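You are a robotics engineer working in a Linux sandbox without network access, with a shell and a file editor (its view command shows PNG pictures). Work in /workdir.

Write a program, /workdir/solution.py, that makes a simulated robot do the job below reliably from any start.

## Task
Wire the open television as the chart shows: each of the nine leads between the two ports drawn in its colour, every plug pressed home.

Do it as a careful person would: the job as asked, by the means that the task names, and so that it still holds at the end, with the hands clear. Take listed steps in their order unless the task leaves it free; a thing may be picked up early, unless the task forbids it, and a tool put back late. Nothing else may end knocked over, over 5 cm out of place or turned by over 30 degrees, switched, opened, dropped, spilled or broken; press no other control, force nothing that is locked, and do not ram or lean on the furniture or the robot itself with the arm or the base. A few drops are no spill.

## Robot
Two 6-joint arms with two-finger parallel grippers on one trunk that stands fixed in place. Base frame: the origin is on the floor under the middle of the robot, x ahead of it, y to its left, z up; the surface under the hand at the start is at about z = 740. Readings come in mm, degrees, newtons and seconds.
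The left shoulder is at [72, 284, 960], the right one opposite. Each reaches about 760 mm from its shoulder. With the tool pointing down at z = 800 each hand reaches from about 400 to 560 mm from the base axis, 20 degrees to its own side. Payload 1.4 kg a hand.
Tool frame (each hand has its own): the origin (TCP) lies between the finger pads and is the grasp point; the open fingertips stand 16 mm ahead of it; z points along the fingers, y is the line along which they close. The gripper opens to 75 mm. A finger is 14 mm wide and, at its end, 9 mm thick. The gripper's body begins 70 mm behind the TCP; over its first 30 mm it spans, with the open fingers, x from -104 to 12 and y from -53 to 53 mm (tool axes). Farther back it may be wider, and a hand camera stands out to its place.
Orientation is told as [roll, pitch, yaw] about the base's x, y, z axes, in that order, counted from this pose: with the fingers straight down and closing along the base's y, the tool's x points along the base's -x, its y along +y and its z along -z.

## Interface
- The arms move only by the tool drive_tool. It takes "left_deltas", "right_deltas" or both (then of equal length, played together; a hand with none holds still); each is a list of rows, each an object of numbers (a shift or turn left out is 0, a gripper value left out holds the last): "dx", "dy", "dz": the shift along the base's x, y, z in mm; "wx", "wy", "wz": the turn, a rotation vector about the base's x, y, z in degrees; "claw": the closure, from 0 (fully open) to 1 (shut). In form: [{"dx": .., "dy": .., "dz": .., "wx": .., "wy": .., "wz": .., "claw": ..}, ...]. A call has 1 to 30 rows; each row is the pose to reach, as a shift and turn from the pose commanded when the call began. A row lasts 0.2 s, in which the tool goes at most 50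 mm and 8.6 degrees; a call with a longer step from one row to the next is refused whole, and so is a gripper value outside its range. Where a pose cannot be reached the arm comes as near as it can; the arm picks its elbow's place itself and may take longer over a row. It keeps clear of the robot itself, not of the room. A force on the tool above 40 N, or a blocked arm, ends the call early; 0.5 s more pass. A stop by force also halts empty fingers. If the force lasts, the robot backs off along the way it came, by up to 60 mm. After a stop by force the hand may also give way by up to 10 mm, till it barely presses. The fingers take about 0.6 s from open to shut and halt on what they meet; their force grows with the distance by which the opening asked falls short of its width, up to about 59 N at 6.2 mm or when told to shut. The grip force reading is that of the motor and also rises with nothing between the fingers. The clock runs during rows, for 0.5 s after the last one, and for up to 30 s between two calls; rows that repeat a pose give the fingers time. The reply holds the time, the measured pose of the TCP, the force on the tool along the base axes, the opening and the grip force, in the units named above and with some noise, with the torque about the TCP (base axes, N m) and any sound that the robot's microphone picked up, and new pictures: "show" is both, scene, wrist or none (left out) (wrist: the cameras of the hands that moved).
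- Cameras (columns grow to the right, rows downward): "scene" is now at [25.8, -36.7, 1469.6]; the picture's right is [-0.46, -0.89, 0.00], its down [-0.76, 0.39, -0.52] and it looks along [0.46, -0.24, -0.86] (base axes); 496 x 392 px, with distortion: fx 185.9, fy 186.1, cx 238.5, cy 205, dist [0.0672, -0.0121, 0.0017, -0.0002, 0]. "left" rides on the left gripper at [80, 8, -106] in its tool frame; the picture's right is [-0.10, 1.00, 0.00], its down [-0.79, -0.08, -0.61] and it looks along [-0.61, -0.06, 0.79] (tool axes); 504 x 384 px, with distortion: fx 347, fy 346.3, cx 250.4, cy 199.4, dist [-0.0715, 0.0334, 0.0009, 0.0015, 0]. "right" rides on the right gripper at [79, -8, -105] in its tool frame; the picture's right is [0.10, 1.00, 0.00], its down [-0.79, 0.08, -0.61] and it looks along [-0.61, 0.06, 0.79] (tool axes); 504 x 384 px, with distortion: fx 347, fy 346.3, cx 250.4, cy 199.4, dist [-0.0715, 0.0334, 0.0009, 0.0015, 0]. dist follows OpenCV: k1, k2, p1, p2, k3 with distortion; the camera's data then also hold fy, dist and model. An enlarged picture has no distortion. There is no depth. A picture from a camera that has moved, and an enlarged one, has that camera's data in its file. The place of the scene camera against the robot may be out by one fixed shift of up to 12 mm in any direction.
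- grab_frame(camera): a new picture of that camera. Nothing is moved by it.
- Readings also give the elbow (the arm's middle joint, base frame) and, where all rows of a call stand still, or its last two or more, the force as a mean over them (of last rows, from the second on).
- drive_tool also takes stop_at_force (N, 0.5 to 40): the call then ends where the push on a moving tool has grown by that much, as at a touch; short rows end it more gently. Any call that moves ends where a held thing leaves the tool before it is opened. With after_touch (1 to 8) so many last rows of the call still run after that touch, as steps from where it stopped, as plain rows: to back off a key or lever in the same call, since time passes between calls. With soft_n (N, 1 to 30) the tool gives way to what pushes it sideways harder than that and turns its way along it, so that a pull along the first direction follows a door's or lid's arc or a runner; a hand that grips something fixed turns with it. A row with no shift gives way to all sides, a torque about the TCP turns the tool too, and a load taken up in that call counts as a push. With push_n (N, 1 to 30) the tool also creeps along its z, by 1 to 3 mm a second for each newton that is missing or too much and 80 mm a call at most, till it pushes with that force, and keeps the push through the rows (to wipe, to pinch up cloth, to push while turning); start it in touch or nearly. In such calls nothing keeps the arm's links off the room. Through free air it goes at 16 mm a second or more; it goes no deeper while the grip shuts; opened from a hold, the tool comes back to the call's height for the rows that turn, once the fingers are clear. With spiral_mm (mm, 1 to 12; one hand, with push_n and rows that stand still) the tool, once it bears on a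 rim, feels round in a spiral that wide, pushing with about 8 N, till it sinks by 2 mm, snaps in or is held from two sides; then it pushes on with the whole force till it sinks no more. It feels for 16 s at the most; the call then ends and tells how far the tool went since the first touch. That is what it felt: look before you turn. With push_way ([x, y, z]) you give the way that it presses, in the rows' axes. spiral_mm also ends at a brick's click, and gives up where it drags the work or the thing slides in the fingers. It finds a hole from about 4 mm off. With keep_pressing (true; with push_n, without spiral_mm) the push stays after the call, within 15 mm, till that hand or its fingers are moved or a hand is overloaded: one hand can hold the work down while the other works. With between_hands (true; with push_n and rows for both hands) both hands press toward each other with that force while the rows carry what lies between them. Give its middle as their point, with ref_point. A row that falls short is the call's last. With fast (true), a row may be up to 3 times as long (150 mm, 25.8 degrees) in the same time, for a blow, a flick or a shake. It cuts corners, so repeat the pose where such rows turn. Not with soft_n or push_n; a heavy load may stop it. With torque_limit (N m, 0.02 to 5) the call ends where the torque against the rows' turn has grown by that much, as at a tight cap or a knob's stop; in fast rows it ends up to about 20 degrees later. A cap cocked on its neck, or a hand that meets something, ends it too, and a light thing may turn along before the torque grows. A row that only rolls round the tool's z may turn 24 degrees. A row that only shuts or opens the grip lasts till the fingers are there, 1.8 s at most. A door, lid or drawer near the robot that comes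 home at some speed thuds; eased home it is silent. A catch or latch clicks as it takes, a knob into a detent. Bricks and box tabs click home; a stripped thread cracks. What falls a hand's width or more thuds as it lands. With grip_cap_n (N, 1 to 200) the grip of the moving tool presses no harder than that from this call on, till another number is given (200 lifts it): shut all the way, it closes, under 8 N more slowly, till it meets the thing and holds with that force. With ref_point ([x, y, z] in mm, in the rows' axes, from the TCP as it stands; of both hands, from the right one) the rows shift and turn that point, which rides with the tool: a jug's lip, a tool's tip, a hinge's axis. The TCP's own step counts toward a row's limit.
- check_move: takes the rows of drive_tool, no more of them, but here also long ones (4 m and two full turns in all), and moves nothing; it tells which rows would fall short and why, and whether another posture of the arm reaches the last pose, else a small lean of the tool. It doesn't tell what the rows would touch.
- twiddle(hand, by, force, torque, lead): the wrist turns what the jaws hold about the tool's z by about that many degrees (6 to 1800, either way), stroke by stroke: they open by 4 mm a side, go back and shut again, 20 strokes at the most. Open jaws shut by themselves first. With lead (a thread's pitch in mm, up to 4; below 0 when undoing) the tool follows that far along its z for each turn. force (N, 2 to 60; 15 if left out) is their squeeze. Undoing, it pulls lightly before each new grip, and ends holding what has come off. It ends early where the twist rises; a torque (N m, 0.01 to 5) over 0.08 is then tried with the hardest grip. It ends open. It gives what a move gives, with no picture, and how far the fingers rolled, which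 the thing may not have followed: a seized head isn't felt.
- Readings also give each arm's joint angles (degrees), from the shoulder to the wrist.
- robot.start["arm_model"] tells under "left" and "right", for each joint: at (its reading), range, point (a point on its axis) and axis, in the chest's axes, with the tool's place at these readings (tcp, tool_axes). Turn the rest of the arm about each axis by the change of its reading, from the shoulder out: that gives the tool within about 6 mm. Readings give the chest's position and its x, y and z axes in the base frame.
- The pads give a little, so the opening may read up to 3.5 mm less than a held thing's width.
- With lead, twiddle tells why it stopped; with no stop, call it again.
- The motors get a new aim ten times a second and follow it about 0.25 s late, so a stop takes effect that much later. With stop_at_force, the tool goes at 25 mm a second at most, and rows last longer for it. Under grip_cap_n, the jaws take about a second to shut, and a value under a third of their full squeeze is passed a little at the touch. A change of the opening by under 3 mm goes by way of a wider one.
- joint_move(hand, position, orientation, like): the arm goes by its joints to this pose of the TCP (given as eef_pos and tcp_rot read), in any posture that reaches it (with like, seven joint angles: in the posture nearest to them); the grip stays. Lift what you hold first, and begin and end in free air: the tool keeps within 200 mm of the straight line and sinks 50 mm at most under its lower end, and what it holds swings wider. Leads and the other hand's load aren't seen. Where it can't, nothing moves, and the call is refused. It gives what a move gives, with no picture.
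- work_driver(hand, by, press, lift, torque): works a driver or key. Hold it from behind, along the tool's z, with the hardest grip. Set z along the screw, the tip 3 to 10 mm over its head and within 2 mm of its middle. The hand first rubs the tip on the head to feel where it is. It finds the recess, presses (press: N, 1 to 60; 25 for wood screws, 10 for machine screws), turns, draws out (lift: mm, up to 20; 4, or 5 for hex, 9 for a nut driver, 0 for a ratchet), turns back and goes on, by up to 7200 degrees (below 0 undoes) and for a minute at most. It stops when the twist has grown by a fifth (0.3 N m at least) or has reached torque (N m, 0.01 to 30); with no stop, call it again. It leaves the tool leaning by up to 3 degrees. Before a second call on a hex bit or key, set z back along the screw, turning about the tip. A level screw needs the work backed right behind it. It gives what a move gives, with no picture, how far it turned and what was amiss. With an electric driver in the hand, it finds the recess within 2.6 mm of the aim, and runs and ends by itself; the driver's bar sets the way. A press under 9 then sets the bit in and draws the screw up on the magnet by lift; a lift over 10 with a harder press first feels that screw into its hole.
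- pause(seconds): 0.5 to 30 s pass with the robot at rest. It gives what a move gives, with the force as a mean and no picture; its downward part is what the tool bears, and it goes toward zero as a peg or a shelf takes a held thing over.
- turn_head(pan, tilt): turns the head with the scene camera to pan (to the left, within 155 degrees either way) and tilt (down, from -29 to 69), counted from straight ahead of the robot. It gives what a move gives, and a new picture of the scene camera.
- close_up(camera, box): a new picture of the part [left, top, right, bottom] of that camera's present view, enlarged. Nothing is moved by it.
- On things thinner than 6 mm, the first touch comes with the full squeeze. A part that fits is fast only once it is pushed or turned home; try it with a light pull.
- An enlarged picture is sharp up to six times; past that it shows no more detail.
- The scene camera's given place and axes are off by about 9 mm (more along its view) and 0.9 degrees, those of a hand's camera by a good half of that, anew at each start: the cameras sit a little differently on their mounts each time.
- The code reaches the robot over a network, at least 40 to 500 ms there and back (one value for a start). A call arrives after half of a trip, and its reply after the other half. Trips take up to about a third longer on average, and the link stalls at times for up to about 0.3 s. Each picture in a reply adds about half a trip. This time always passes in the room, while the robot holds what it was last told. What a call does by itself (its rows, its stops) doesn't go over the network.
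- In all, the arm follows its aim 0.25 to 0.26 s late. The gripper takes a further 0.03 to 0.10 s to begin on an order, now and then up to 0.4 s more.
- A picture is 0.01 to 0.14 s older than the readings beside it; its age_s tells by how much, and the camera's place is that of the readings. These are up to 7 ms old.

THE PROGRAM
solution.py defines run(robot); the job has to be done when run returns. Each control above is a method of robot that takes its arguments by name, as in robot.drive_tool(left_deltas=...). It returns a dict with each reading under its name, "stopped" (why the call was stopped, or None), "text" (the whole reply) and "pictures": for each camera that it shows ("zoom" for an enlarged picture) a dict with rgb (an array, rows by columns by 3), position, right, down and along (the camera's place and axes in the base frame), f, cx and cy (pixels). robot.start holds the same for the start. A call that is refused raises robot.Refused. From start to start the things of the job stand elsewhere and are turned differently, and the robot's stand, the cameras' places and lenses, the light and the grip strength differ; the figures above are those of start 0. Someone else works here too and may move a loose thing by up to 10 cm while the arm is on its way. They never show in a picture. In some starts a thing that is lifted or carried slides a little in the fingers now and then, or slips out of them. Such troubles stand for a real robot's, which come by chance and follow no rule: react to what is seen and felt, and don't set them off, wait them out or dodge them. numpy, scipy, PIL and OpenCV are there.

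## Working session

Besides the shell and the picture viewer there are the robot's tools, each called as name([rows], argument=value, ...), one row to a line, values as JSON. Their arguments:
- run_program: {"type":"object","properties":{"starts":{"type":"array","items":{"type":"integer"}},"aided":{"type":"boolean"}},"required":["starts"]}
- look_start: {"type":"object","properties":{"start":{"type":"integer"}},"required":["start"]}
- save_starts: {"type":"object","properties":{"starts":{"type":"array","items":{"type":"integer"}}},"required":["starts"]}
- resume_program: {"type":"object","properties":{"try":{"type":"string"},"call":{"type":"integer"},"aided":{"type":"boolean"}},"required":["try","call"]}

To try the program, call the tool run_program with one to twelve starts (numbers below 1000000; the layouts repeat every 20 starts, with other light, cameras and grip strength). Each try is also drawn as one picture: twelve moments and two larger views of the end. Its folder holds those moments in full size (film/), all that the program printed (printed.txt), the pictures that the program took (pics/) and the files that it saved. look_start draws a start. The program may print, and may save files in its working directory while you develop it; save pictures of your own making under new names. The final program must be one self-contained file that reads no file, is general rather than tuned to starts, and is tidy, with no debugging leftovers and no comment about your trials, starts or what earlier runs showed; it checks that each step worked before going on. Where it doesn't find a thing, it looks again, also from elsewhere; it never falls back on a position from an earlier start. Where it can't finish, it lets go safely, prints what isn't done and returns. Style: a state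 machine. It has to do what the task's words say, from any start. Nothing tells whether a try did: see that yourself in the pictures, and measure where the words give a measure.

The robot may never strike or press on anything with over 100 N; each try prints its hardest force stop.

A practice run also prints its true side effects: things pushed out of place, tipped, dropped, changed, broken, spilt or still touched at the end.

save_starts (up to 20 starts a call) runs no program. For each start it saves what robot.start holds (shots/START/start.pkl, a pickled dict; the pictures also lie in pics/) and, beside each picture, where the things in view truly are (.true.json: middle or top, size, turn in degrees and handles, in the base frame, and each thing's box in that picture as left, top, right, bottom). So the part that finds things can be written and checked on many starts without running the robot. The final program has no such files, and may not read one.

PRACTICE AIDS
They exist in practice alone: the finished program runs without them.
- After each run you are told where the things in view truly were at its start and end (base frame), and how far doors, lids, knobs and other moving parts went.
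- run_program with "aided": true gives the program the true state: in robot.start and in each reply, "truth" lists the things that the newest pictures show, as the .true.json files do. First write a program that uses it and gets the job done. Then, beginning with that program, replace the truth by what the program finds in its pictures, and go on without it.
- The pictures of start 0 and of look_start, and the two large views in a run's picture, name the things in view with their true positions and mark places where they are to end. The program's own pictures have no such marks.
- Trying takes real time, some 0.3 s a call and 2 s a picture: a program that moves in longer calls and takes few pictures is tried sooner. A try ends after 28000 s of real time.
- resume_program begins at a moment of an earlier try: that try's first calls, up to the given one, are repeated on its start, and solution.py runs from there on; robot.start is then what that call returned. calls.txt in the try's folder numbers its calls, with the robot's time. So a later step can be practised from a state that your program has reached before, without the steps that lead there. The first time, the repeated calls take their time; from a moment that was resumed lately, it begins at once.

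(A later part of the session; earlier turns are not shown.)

View /workdir/dev/a.png

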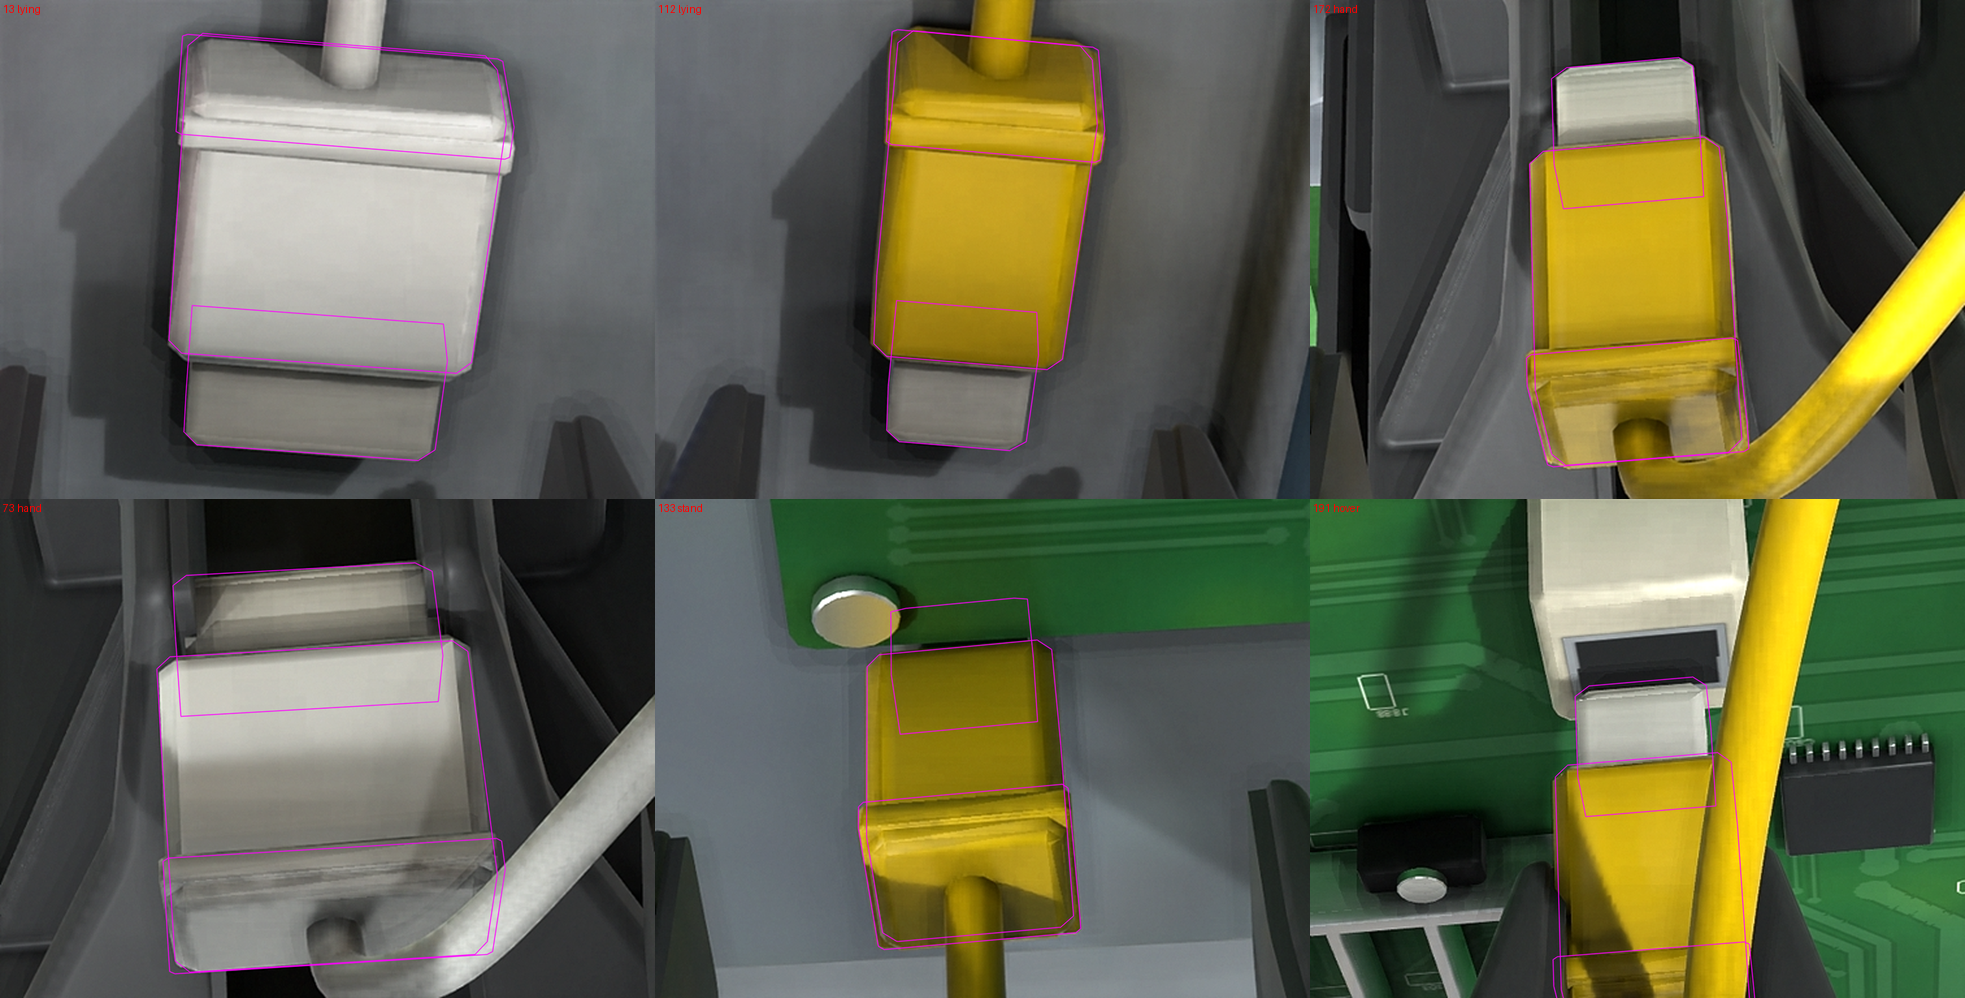

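```bash
cd /workdir/dev; ls -la; wc -l p*.py e26.py ecommon.py etools.py; cat mk.sh; cat p0_dbg.py p1_geom.py
```

```text
total 185648
drwxr-xr-x 3 agent agent      4096 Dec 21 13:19 .
drwxr-xr-x 7 agent agent      4096 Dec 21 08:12 ..
-rw-r--r-- 1 agent agent   2137898 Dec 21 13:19 a.png
-rw-r--r-- 1 agent agent       564 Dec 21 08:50 all.py
-rw-r--r-- 1 agent agent   1517211 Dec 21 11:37 b.png
-rw-r--r-- 1 agent agent   6960670 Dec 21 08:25 ba0.pkl
-rw-r--r-- 1 agent agent      2890 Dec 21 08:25 ba0.py
-rw-r--r-- 1 agent agent  11035071 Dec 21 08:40 ba1.pkl
-rw-r--r-- 1 agent agent      3200 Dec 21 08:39 ba1.py
-rw-r--r-- 1 agent agent       659 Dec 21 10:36 boxes.py
-rw-r--r-- 1 agent agent       163 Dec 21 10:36 boxes.txt
-rw-r--r-- 1 agent agent 162364395 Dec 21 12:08 cal.pkl
-rw-r--r-- 1 agent agent       495 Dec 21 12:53 dm.py
-rw-r--r-- 1 agent agent      1006 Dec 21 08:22 dv.py
-rw-r--r-- 1 agent agent       660 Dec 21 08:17 e1.py
-rw-r--r-- 1 agent agent       633 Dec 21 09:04 e10.py
-rw-r--r-- 1 agent agent       836 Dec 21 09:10 e11.py
-rw-r--r-- 1 agent agent       822 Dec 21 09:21 e12.py
-rw-r--r-- 1 agent agent       533 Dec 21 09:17 e13.py
-rw-r--r-- 1 agent agent      1022 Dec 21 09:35 e14.py
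-rw-r--r-- 1 agent agent      1787 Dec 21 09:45 e15.py
-rw-r--r-- 1 agent agent      1199 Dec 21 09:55 e16.py
-rw-r--r-- 1 agent agent       990 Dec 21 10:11 e17.py
-rw-r--r-- 1 agent agent       743 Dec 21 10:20 e18.py
-rw-r--r-- 1 agent agent      1296 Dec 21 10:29 e19.py
-rw-r--r-- 1 agent agent       999 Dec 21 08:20 e2.py
-rw-r--r-- 1 agent agent      9865 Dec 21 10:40 e20.py
-rw-r--r-- 1 agent agent      2207 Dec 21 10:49 e21.py
-rw-r--r-- 1 agent agent      6373 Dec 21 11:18 e22.py
-rw-r--r-- 1 agent agent      4767 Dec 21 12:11 e22lib.py
-rw-r--r-- 1 agent agent      1582 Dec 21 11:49 e23.py
-rw-r--r-- 1 agent agent      1428 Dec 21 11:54 e24.py
-rw-r--r-- 1 agent agent      9210 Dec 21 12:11 e25.py
-rw-r--r-- 1 agent agent      9131 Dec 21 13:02 e26.py
-rw-r--r-- 1 agent agent       774 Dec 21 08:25 e3.py
-rw-r--r-- 1 agent agent       721 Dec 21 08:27 e4.py
-rw-r--r-- 1 agent agent      1620 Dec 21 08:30 e5.py
-rw-r--r-- 1 agent agent       452 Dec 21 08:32 e6.py
-rw-r--r-- 1 agent agent       989 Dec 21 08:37 e7.py
-rw-r--r-- 1 agent agent       800 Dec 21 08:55 e8.py
-rw-r--r-- 1 agent agent       748 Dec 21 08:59 e9.py
-rw-r--r-- 1 agent agent      4433 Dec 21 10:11 ecommon.py
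-rw-r--r-- 1 agent agent      1336 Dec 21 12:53 elas.py
-rw-r--r-- 1 agent agent      3774 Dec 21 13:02 etools.py
-rw-r--r-- 1 agent agent      2356 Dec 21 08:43 fing.py
-rw-r--r-- 1 agent agent      3076 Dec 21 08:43 fing2.py
-rw-r--r-- 1 agent agent      1728 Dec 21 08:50 fitrect.py
-rw-r--r-- 1 agent agent      1106 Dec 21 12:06 hd.py
-rw-r--r-- 1 agent agent      1617 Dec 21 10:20 held.py
-rw-r--r-- 1 agent agent       546 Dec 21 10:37 held2.py
-rw-r--r-- 1 agent agent       901 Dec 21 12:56 hplan.py
-rw-r--r-- 1 agent agent       754 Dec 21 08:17 kin0.py
-rw-r--r-- 1 agent agent      1049 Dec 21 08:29 lay.py
-rw-r--r-- 1 agent agent      6602 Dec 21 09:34 layouts.pkl
-rwxr-xr-x 1 agent agent       311 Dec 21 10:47 lg.sh
-rw-r--r-- 1 agent agent      4095 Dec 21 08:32 lib.py
-rw-r--r-- 1 agent agent       858 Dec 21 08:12 m.py
-rw-r--r-- 1 agent agent   1523767 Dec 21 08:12 m0.png
-rw-r--r-- 1 agent agent   1530735 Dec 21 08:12 m12.png
-rw-r--r-- 1 agent agent    529994 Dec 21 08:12 m18.png
-rw-r--r-- 1 agent agent   1521283 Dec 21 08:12 m6.png
-rwxr-xr-x 1 agent agent       132 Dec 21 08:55 mk.sh
-rw-r--r-- 1 agent agent       409 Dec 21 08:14 mont.py
-rw-r--r-- 1 agent agent      4138 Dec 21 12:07 np3.py
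drwxr-xr-x 2 agent agent      4096 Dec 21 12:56 old1
-rw-r--r-- 1 agent agent      7279 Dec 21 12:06 old_p3.py
-rw-r--r-- 1 agent agent      1087 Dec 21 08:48 ortho.py
-rw-r--r-- 1 agent agent      1255 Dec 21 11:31 ov.py
-rw-r--r-- 1 agent agent      1023 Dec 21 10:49 p0_dbg.py
-rw-r--r-- 1 agent agent      9704 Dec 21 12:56 p1_geom.py
-rw-r--r-- 1 agent agent      4678 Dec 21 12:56 p2_tv.py
-rw-r--r-- 1 agent agent      7283 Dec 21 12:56 p3_plug.py
-rw-r--r-- 1 agent agent      5024 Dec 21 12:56 p4_hand.py
-rw-r--r-- 1 agent agent      8919 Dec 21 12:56 p5_arm.py
-rw-r--r-- 1 agent agent      5320 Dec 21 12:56 p6_work.py
-rw-r--r-- 1 agent agent       611 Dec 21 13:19 pd.py
-rw-r--r-- 1 agent agent    546030 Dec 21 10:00 plate.pkl
-rw-r--r-- 1 agent agent       756 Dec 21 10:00 plate.py
-rw-r--r-- 1 agent agent      1223 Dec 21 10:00 plate2.py
-rw-r--r-- 1 agent agent       536 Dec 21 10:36 reach.py
-rw-r--r-- 1 agent agent       680 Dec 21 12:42 reach2.py
-rw-r--r-- 1 agent agent      4758 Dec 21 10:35 reg.pkl
-rw-r--r-- 1 agent agent       620 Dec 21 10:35 reg.py
-rw-r--r-- 1 agent agent      2781 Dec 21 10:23 shape.py
-rw-r--r-- 1 agent agent       317 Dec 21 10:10 t.py
-rw-r--r-- 1 agent agent      1692 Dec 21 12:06 t1.py
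-rw-r--r-- 1 agent agent      1351 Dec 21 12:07 t2.py
-rwxr-xr-x 1 agent agent       840 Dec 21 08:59 v.sh
-rw-r--r-- 1 agent agent       493 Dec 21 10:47 zv.py
   20 p0_dbg.py
  242 p1_geom.py
  102 p2_tv.py
  147 p3_plug.py
  102 p4_hand.py
  185 p5_arm.py
  111 p6_work.py
   11 pd.py
   16 plate.py
   18 plate2.py
  110 e26.py
   84 ecommon.py
   56 etools.py
 1204 total
#!/bin/bash
cd /workdir/dev; cat p[0-8]_*.py "$@" > ../solution.py; python -c "import ast;ast.parse(open('../solution.py').read())"
import numpy as np
np.set_printoptions(precision=1,suppress=True,linewidth=200)
def show(T): return np.r_[T[:3,3],turn_of(T[:3,:3])].round(1)
def showd(T): return np.r_[T[:3,3],turn_of(T[:3,:3]@DOWN)].round(1)
_LOG=None
def P(*a):
    global _LOG
    if _LOG is None: _LOG=open('log.txt','w')
    print(*a,file=_LOG,flush=True)
def log(*a):
    if a[0]=='  drive':
        _,arm,n,o,r=a
        extra=[l for l in r['text'].split('\n') if not l.startswith(('left_','right_','chest','head pan','clock','left joints','right joints','Picture','picture')) and l.strip()]
        P(f"  #{getattr(arm.rig,'calls',0)} {arm.name[0]} t={r['clock']:.0f} n={n}",showd(arm.tool()),'F',arm.get('force'),'w',arm.get('grip_width'),arm.get('grip_force'),' | '.join(extra)[:330])
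    else: P(*a)
def truth(r,name):
    P('   truth',[(t['centre'],t['yaw'],t.get('tilt')) for t in r.get('truth',[]) if t['name']==name])
COL=[None]
def trace(arm,txt):
    t=held_truth(arm,COL[0]);P('     T',txt,'true',t and t[2],'grip',arm.get('grip_force'))
import cv2
import numpy as np
from scipy.spatial.transform import Rotation

# ---------------------------------------------------------------- geometry
# Poses are 4 x 4 matrices; lengths are in mm and angles in degrees.

UP = np.array([0.0, 0.0, 1.0])


def pose(p=(0, 0, 0), R=None):
    T = np.eye(4)
    T[:3, 3] = p
    if R is not None:
        T[:3, :3] = R
    return T


def turn(vector):
    """The rotation matrix of a rotation vector."""
    return Rotation.from_rotvec(np.radians(vector)).as_matrix()


def turn_of(R):
    return np.degrees(Rotation.from_matrix(R).as_rotvec())


def rx(a):
    c, s = np.cos(np.radians(a)), np.sin(np.radians(a))
    return np.array([[1, 0, 0], [0, c, -s], [0, s, c]])


def ry(a):
    c, s = np.cos(np.radians(a)), np.sin(np.radians(a))
    return np.array([[c, 0, s], [0, 1, 0], [-s, 0, c]])


def rz(a):
    c, s = np.cos(np.radians(a)), np.sin(np.radians(a))
    return np.array([[c, -s, 0], [s, c, 0], [0, 0, 1]])


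def inv(T):
    return pose(-T[:3, :3].T @ T[:3, 3], T[:3, :3].T)


def apply(T, points):
    return np.asarray(points, float) @ T[:3, :3].T + T[:3, 3]


def norm(v):
    return np.linalg.norm(v, axis=-1)


def unit(v):
    v = np.asarray(v, float)
    return v / np.maximum(norm(v), 1e-9)[..., None]


def heading(v):
    return np.degrees(np.arctan2(v[1], v[0]))


def wrap(a):
    return (a + 180) % 360 - 180


def lattice(*axes):
    """All combinations of the given values, one to a row."""
    return np.stack(np.meshgrid(*axes, indexing="ij"), -1).reshape(-1, len(axes)).astype(float)


def span(reach, step):
    return np.arange(-round(reach / step), round(reach / step) + 1) * step


def nudge(x, about):
    """The motion that shifts by x[:3] and turns by x[3:] about a point."""
    R = turn(x[3:])
    return pose(about - R @ about + x[:3], R)


class Picture:
    """A picture with its camera, whose pose is T."""

    def __init__(self, data):
        self.rgb = np.asarray(data["rgb"])
        self.size = np.array(self.rgb.shape[1::-1])
        axes = np.column_stack([data["right"], data["down"], data["along"]])
        self.T = pose(data["position"], Rotation.from_matrix(axes).as_matrix())
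        self.f = np.array([data["f"], data.get("fy", data["f"])], float)
        self.c = np.array([data["cx"], data["cy"]], float)
        self.dist = np.array(data.get("dist", np.zeros(5)), float)
        self.log = np.log(cv2.GaussianBlur(self.rgb.astype(np.float32), (0, 0), 0.7) + 12)
        self.mask = np.zeros(self.rgb.shape[:2], np.uint8)

    @property
    def eye(self):
        return self.T[:3, 3]

    def project(self, points):
        q = (np.asarray(points, float) - self.eye) @ self.T[:3, :3]
        depth = np.maximum(q[..., 2], 1e-3)
        x, y = np.clip(q[..., 0] / depth, -2, 2), np.clip(q[..., 1] / depth, -2, 2)
        if self.dist.any():
            k1, k2, p1, p2, k3 = self.dist
            r = x * x + y * y
            g = 1 + r * (k1 + r * (k2 + r * k3))
            x, y = x * g + 2 * p1 * x * y + p2 * (r + 2 * x * x), y * g + p1 * (r + 2 * y * y) + 2 * p2 * x * y
        return np.stack([x, y], -1) * self.f + self.c

    def rays(self, pixels):
        xy = (np.asarray(pixels, float).reshape(-1, 2) - self.c) / self.f
        if self.dist.any():
            xy = cv2.undistortPointsIter(xy[:, None], np.eye(3), self.dist, None, None, (3, 30, 1e-8))[:, 0]
        return unit(np.c_[xy, np.ones(len(xy))] @ self.T[:3, :3].T)

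    def on_plane(self, pixels, frame, z):
        """Where the pixels' rays meet the level z of a frame, in that frame."""
        eye, rays = apply(inv(frame), self.eye), self.rays(pixels) @ frame[:3, :3]
        return eye + rays * ((z - eye[2]) / np.minimum(rays[:, 2:], -1e-3))

    def inside(self, uv, margin=0):
        return ((uv >= margin) & (uv <= self.size - 1 - margin)).all(-1)

    def hide(self, points, margin=0):
        """Marks what lies behind the convex body of these points as not to be used."""
        hull = cv2.convexHull(np.round(self.project(points)).astype(np.int32))
        cv2.fillConvexPoly(self.mask, hull, 1)
        if margin:
            cv2.polylines(self.mask, [hull], True, 1, 2 * margin)

    def shows(self, uv, margin=0):
        return self.inside(uv, margin) & (sample(self.mask, uv) == 0)


def sample(image, uv):
    """The image's values at pixels of any array shape."""
    flat = np.asarray(uv, np.float32).reshape(-1, 2)
    count, width = len(flat), 1024
    flat = np.concatenate([flat, np.zeros((-count % width or width, 2), np.float32)]).reshape(-1, width, 2)
    out = cv2.remap(image, flat, None, cv2.INTER_LINEAR, borderMode=cv2.BORDER_REPLICATE)
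    return out.reshape(-1, *image.shape[2:])[:count].reshape(uv.shape[:-1] + image.shape[2:])


class Edges:
    """Points on a model's edges: place, tangent, outward direction and the step in log colour from outside to inside."""

    def __init__(self):
        self.rows = []

    def line(self, a, b, out, step, gap, trim=0.0):
        a, b = np.array(a, float), np.array(b, float)
        length = norm(b - a) - 2 * trim
        count = max(int(round(length / gap)), 1)
        for k in range(count):
            along = trim + length * (k + 0.5) / count
            self.rows.append(np.r_[a + unit(b - a) * along, unit(b - a), out, step])

    def rectangle(self, x0, x1, y0, y1, z, step, gap, trim):
        self.line((x0, y0, z), (x0, y1, z), (-1, 0, 0), step, gap, trim)
        self.line((x1, y0, z), (x1, y1, z), (1, 0, 0), step, gap, trim)
        self.line((x0, y0, z), (x1, y0, z), (0, -1, 0), step, gap, trim)
        self.line((x0, y1, z), (x1, y1, z), (0, 1, 0), step, gap, trim)

    def done(self):
        return np.array(self.rows)


def edge_pixels(pic, T, edges):
    """The pixels of a model's edge points and their outward normals in the picture."""
    P = apply(T, edges[:, :3])
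    uv = pic.project(P)
    along = unit(pic.project(P + 0.2 * edges[:, 3:6] @ T[:3, :3].T) - uv)
    normal = along[:, ::-1] * [1, -1]
    outward = pic.project(P + 0.2 * edges[:, 6:9] @ T[:3, :3].T) - uv
    return uv, normal * np.where((normal * outward).sum(1) < 0, -1, 1)[:, None]


def contrast(change, step):
    """How strongly a change of log colour goes the expected way; with a step of zero, any way counts."""
    return np.where(step.any(-1), (change * step).sum(-1), 0.5 * norm(change))


def seek_edges(pic, uv, normal, step, reach):
    """Looks along each normal for the expected colour step. Gives the offset in pixels and the step's strength."""
    offsets = np.arange(-reach - 2, reach + 3.0)
    side = normal[:, None, ::-1] * [1, -1]
    line = uv[:, None] + offsets[None, :, None] * normal[:, None]
    colours = sum(sample(pic.log, line + k * side) for k in (-1, 0, 1)) / 3
    slope = contrast(colours[:, :-2] - colours[:, 2:], step[:, None])
    near = 1 - 0.5 * (offsets[2:-2] / (reach + 1)) ** 2
    peak = (slope[:, 1:-1] >= slope[:, :-2]) & (slope[:, 1:-1] >= slope[:, 2:])
    best = (np.where(peak, np.sqrt(np.maximum(slope[:, 1:-1], 0)), 0) * near).argmax(1)
    rows = np.arange(len(uv))
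    a, b, c = slope[rows, best], slope[rows, best + 1], slope[rows, best + 2]
    fine = np.clip(0.5 * (a - c) / np.minimum(a - 2 * b + c, -1e-6), -0.5, 0.5)
    return offsets[best + 2] + fine, np.where(peak[rows, best], b, 0)


def score_shifts(pic, T, edges, shifts, gap, cap=0.3):
    """How well a model's edges fit the picture at each shift of its pose T, probing a gap of pixels to both sides."""
    normal = edge_pixels(pic, T, edges)[1]
    uv = pic.project(apply(T, edges[:, :3]) + shifts[:, None])
    change = sample(pic.log, uv - gap * normal) - sample(pic.log, uv + gap * normal)
    return (np.clip(contrast(change, edges[:, 9:12]), -cap, cap) * pic.inside(uv)).mean(1) / cap


def fit_edges(views, T, spread, reaches, about, prior=None, floor=0.06):
    """Moves a model's pose T till its edges lie on those of the views (a picture and the model's edges each).

    spread: how far each of the six freedoms (in the model's axes, turns about a point) may be from
    the prior. Gives the pose, the share of the edge points that fit, and each freedom's uncertainty.
    """
    about, prior = np.array(about, float), T if prior is None else prior
    spread = np.maximum(np.array(spread, float), 1e-3)
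    share, doubt = 0.0, spread
    for reach in reaches:
        rows = []
        for pic, edges in views:
            uv, normal = edge_pixels(pic, T, edges)
            use = pic.shows(uv, 3)
            if use.any():
                uv, normal, part = uv[use], normal[use], edges[use]
                moved = [pic.project(apply(T @ nudge(d, about), part[:, :3])) for d in 0.05 * np.eye(6)]
                slopes = [((m - uv) * normal).sum(1) / 0.05 for m in moved]
                rows += list(np.column_stack([*seek_edges(pic, uv, normal, part[:, 9:12], reach), *slopes]))
        if len(rows) < 6:
            return T, 0.0, spread
        miss, strength, J = np.split(np.array(rows), [1, 2], axis=1)
        miss, weight = miss[:, 0], np.clip(strength[:, 0] / floor - 1, 0, 1)
        away = inv(prior) @ T
        away = np.r_[apply(away, about) - about, turn_of(away[:3, :3])]
        x, noise = np.zeros(6), max(reach / 2.5, 1.0)
        for scale in (2.0, 1.4, 1.0, 0.7, 0.5, 0.5):
            w = weight / (1 + ((miss - J @ x) / (scale * noise)) ** 2) ** 2 / noise ** 2
            H = J.T @ (J * w[:, None]) + np.diag(spread ** -2.0)
            x = np.linalg.solve(H, J.T @ (w * miss) - away / spread ** 2)
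        T = T @ nudge(x, about)
        share = float((weight * (abs(miss - J @ x) < 1.5 * noise)).mean())
        doubt = np.sqrt(np.diag(np.linalg.inv(H)))
    return T, share, doubt
```

```bash
cd /workdir/dev; cat p2_tv.py p3_plug.py
```

```text
# ---------------------------------------------------------------- the television
# The set's frame: x away from its speakers' edge, y along that edge, z = 0 at the ports' tops.

BOARD_Z = -11.5
GREEN, AMBER, BLUE = (-0.45, 0.75, -0.3), (0.55, 0.15, -0.7), (-0.55, -0.15, 0.7)
BLACK, WHITE = (-0.33, -0.33, -0.33), (0.33, 0.33, 0.33)
BOARDS = [  # x from, x to, y from, y to, z, colour against the chassis
    (54.2, 184.2, -54, 116, BOARD_Z, GREEN),
    (54, 184.5, 155.8, 306, BOARD_Z, AMBER),
    (201, 229.5, 222.6, 279, BOARD_Z, WHITE),
    (200.5, 230.5, 56, 186, BOARD_Z, GREEN),
    (201.5, 230.3, -69, -19, BOARD_Z, BLUE),
    (92, 176.4, -94, -70, BOARD_Z, AMBER),
    (-17, 9, 62, 114, BOARD_Z, GREEN),
    (-19.2, 19.2, -88.2, 16, -13.5, BLACK),
    (-19.2, 19.2, 153.8, 258, -13.5, BLACK),
    (-16.3, 16.3, 268.5, 324.5, -13.5, BLACK),
]
SOCKETS = np.array([  # x, y and the width of the plug that fits
    (0, 0, 11), (-4, 80, 11), (0, 170, 11), (0, 286, 14), (70, 6, 11), (70, 52, 11),
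    (70, 98, 11), (70, 284, 14), (104, -36, 14), (124, 98, 18), (124, 174, 18), (152, -82, 14),
    (168, -6, 14), (168, 58, 18), (166, 284, 11), (215, -50, 14), (215, 128, 18), (215, 244, 11),
], float)
SLOT_DEPTH, SLOT_PLAY = 5.6, 2.4  # a slot's size along x; how much narrower than its plug's body it is


def board_edges():
    edges = Edges()
    for *outline, colour in BOARDS:
        edges.rectangle(*outline, colour, gap=7, trim=3)
    return edges.done()


def slot_edges(sockets, gap=2.5):
    edges = Edges()
    for x, y, width in sockets:
        a, b = SLOT_DEPTH / 2 + 0.25, (width - SLOT_PLAY) / 2 + 0.25
        edges.rectangle(x - a, x + a, y - b, y + b, 0, BLACK, gap, trim=0.8)
    return edges.done()


BOARD_EDGES = board_edges()
SET_EDGES = np.vstack([BOARD_EDGES, slot_edges(SOCKETS)])


def search_set(pic, T, reach, yaws):
    """Slides and turns the set in its own plane to where the boards' colours fit best."""
    cell, low, high = 2.0, np.array([-25.0, -100.0]), np.array([237.0, 330.0])
    shape = tuple(((high - low) / cell).astype(int))
    model = np.zeros((*shape, 3), np.float32)
    for x0, x1, y0, y1, _, colour in BOARDS:
        (i0, j0), (i1, j1) = np.round((np.array([[x0, y0], [x1, y1]]) - low) / cell).astype(int)
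        model[i0:i1, j0:j1] = colour

    def detail(image):
        return cv2.GaussianBlur(image, (0, 0), 1) - cv2.GaussianBlur(image, (0, 0), 5)

    model, pad = detail(model), int(reach / cell)
    i, j = np.meshgrid(np.arange(-pad, shape[0] + pad), np.arange(-pad, shape[1] + pad), indexing="ij")
    grid = np.dstack([low[0] + (i + 0.5) * cell, low[1] + (j + 0.5) * cell, np.full(i.shape, BOARD_Z)])
    pivot = np.append((low + high) / 2, 0)
    best = -np.inf, T
    for yaw in yaws:
        turned = T @ nudge(np.array([0, 0, 0, 0, 0, yaw], float), pivot)
        uv = pic.project(apply(turned, grid))
        seen = pic.shows(uv).astype(np.uint8)
        flat = np.clip(detail(sample(pic.log, uv)), -0.2, 0.2) * cv2.erode(seen, np.ones((5, 5), np.uint8))[..., None]
        score = cv2.matchTemplate(flat, model, cv2.TM_CCORR)
        a, b = np.unravel_index(score.argmax(), score.shape)
        if score[a, b] > best[0]:
            best = score[a, b], turned @ pose([(a - pad) * cell, (b - pad) * cell, 0])
    return best[1]


def locate_set(pic, T, reach=30, yaws=(-6, -3, 0, 3, 6), spread=(20, 20, 15, 4, 4, 5)):
    """The set's pose from one picture and a guess T, with the share of its edges that fit and its uncertainty."""
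    start = search_set(pic, T, reach, yaws) if reach else T
    about = pic.on_plane(pic.c * [1, 0.7], start, 0)[0]
    rough = fit_edges([(pic, BOARD_EDGES)], start, spread, (12, 8, 5), about)[0]
    return fit_edges([(pic, SET_EDGES)], rough, spread, (4, 3, 2), about, prior=start)


CHASSIS = (-27, 237, -100, 332, -18)  # x from, x to, y from, y to, top
TRAY_Z = -44.0
PARTS = np.array([  # what stands up from the boards
    (100, 136, 16, 48, 1), (163, 177, 197, 238, 3), (100, 136, 212, 243, 3), (109, 131, 273, 295, -3),
    (64, 76, 173, 212, 3), (65, 77, 231, 253, -2), (135, 161, -50, -30, -4),
] + [(x - 6.5, x + 6.5, y - w / 2 - 1, y + w / 2 + 1, 0) for x, y, w in SOCKETS])
FLOORS = np.array([CHASSIS] + [board[:5] for board in BOARDS])


def top_of(boxes, points, margin=0.0):
    """The height of the highest box under each point."""
    x, y = np.asarray(points)[..., 0, None], np.asarray(points)[..., 1, None]
    over = (x > boxes[:, 0] - margin) & (x < boxes[:, 1] + margin) & (y > boxes[:, 2] - margin) & (y < boxes[:, 3] + margin)
    return np.where(over, boxes[:, 4], TRAY_Z).max(-1)


def mouth(socket):
    return SOCKETS[socket] * [1, 1, 0]


# ---------------------------------------------------------------- plugs
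# A plug's frame: the origin at the tip of its tongue, z the way it goes in, y along its width.

TONGUE, PLUG_LENGTH, PLUG_THICKNESS = 7.5, 24.2, 9.0
COLOURS = {
    "yellow": (225, 195, 45), "blue": (45, 75, 175), "brown": (100, 55, 40),
    "green": (35, 135, 55), "white": (200, 200, 198), "pink": (215, 95, 150),
    "purple": (115, 50, 170), "red": (190, 35, 35), "orange": (220, 105, 30),
}


def chroma(log):
    return log - np.mean(log, axis=-1, keepdims=True)


def hue_of(colour):
    """The direction in log colour in which a lead stands out."""
    return np.array(WHITE) if colour == "white" else unit(chroma(np.log(np.array(COLOURS[colour]) + 12.0)))


def slab(x, y, z, bevel=0.0):
    """The corners of a level rectangle about the z axis, with its corners cut off."""
    return np.vstack([lattice([-x, x], [bevel - y, y - bevel], [z]), lattice([bevel - x, x - bevel], [-y, y], [z])])


def plug_parts(width):
    """The corners of a plug's body, collar and tongue."""
    x, y = PLUG_THICKNESS / 2, width / 2
    body = np.vstack([slab(x - 0.8, y - 0.8, -7.5), slab(x, y, -8.3, 0.8), slab(x, y, -23.4, 0.8), slab(x - 0.8, y - 0.8, -24.2)])
    collar = np.vstack([slab(x + 0.35, y + 0.35, -21.8, 0.3), slab(x + 0.35, y + 0.35, -23.6, 0.3)])
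    tongue = np.vstack([slab(2.32, y - 1.28, -7.5), slab(2.32, y - 1.28, -1.35), slab(1.47, y - 2.13, 0)])
    return body, collar, tongue


def plug_edges(pic, T, colour, width, gap=1.0):
    """The outline of a plug as the picture's camera sees it at the pose T."""
    eye = apply(inv(T), pic.eye)
    parts = plug_parts(width)
    pixels = [pic.project(apply(T, part)).astype(np.float32) for part in parts]
    rings = [cv2.convexHull(uv, returnPoints=False)[:, 0] for uv in pixels]
    from_behind = eye[2] < -TONGUE
    covers = ([1] if from_behind else [1, 2], [0], [0] if from_behind else [])
    hue, rows = hue_of(colour), []
    for k, (part, ring) in enumerate(zip(parts, rings)):
        for a, b in zip(part[ring], part[np.roll(ring, -1)]):
            count = int(norm(b - a) / gap - 0.2)
            out = unit(np.cross(b - a, a - eye))
            out = out * np.sign(out @ (a - part.mean(0)))
            for point in a + np.outer(np.arange(count) + 0.5, b - a) / max(count, 1):
                uv = pic.project(apply(T, point))
                within = [cv2.pointPolygonTest(pixels[j][rings[j]], tuple(uv), False) > 0 for j in range(3)]
                if any(within[j] for j in covers[k]) or (point[2] < -21 and abs(point[1]) < 2.5):
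                    continue
                step = hue if k < 2 else -hue * within[0]
                if colour == "white" and (k == 2 or within[2]):
                    step = np.zeros(3)
                rows.append(np.r_[point, unit(b - a), out, step])
    return np.array(rows)


def fit_plug(pic, guesses, shifts, colour, width, spread):
    """Tries each pose at each shift and refines the best ones. Gives the pose, how well it fits (0 to 1) and its doubt."""
    scale = pic.f[0] / norm(guesses[0][:3, 3] - pic.eye)
    ranked = []
    for T in guesses:
        edges = plug_edges(pic, T, colour, width, 1.5)
        edges = edges[pic.shows(pic.project(apply(T, edges[:, :3]))) | (edges[:, 2] > -TONGUE)]
        score = score_shifts(pic, T, edges, shifts, max(0.8 * scale, 1.2))
        ranked.append((score.max(), pose(shifts[score.argmax()]) @ T))
    ranked.sort(key=lambda item: -item[0])
    best = None
    for _, start in ranked[:3]:
        T = start
        for reach in (1.2, 0.7, 0.35):
            edges = plug_edges(pic, T, colour, width)
            T, share, doubt = fit_edges([(pic, edges)], T, spread, [max(round(reach * scale), 2)] * 2, (0, 0, -12), start, 0.04)
        if best is None or share > best[1]:
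            best = T, share, doubt
    return best


# ---------------------------------------------------------------- a plug between the fingers
# The pads leave it three freedoms: where its pivot lies between them (two), and its angle about their common axis.

PIVOT = 17.5  # from a plug's tip to where it is gripped


def held_pose(pivot, angle):
    """A plug's pose in the tool frame. At an angle of 0 it points along the fingers; above 0, toward the camera's side."""
    return pose(pivot, ry(angle)) @ pose([0, 0, PIVOT])


def pivot_of(held):
    return apply(held, [0, 0, -PIVOT])


def angle_of(held):
    return np.degrees(np.arctan2(held[0, 2], held[2, 2]))


def held_clues(pic, tool, pivot, across, levels, colour, width):
    """How much each level across the camera's view looks like a held plug's tip, its body's front edge, and its back."""
    ys = span(width / 2 - 2.2, 0.25)
    uv = pic.project(apply(tool, pivot + levels[:, None, None] * across + ys[:, None] * [0, 1, 0]))
    patch = cv2.blur(sample(pic.log, uv), (3, 1))

    def beside(image, near, far):
        sums = np.cumsum(np.pad(image, [(far + 1, far)] + [(0, 0)] * (image.ndim - 1), "edge"), 0)
        count, size = len(image), far - near + 1
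        return (sums[size:count + size] - sums[:count]) / size, (sums[-count:] - sums[-count - size:-size]) / size

    back, front = beside(patch, 1, 4)
    step = norm(back - front)
    edge = step / (step + 0.25)
    tint = chroma(patch)
    plain = np.clip(2 - norm(tint) / 0.17, -1, 1) * np.clip((patch.mean(-1) - 3.4) / 0.4, 0.3, 1)
    body = plain if colour == "white" else np.clip(np.minimum(tint @ hue_of(colour) / 0.12 - 1.5, (unit(tint) @ hue_of(colour) - 0.8) / 0.1), -1, 1)
    (plain_back, plain_front), (body_back, body_front) = beside(plain, 1, 12), beside(body, 1, 12)
    tip = edge + (plain_back - plain_front) / 4 + np.minimum(plain_back, 0) / 2
    shoulder = edge + (body_back - body_front) / 4 + (np.minimum(body_back, 0) + np.minimum(plain_front, 0)) / 2
    rear = edge + (body_front - body_back) / 4 + np.minimum(body_front, 0) / 2
    return np.array([tip.mean(1), shoulder.mean(1), rear[:, abs(ys) > min(2.5, width / 2 - 3.2)].mean(1)])


def measure_held(views, held, angles, slide, colour, width):
    """A held plug's pose from views (a picture and the tool's pose each), and how clear it is (0 to 1).

    The pivot's distance from the camera doesn't show, and stays as it is in the guess.
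    """
    pivot = pivot_of(held)
    eye = apply(inv(views[0][1]), views[0][0].eye) * [1, 0, 1]
    ray, distance = unit(pivot - eye), norm(pivot - eye)
    across = np.array([ray[2], 0, -ray[0]])
    levels = span(26, 0.1)
    clues = np.mean([held_clues(pic, tool, pivot, across, levels, colour, width) for pic, tool in views], 0)
    body, collar, tongue = plug_parts(width)
    shifts, best = span(3 * slide, 0.05), (-np.inf, held, 0)
    for angle in angles:
        rays = [apply(held_pose(pivot, angle), part) - eye for part in (tongue, np.vstack([body, collar]))]
        tip, solid = [distance * (r @ across) / (r @ ray) for r in rays]
        score = sum(np.interp(level + shifts, levels, clue) for level, clue in zip((tip.max(), solid.max(), solid.min()), clues)) / 3
        likely = score - 0.03 * (shifts / slide) ** 2
        if likely.max() > best[0]:
            best = likely.max(), held_pose(pivot + shifts[likely.argmax()] * across, angle), score[likely.argmax()]
    return best[1:]
```

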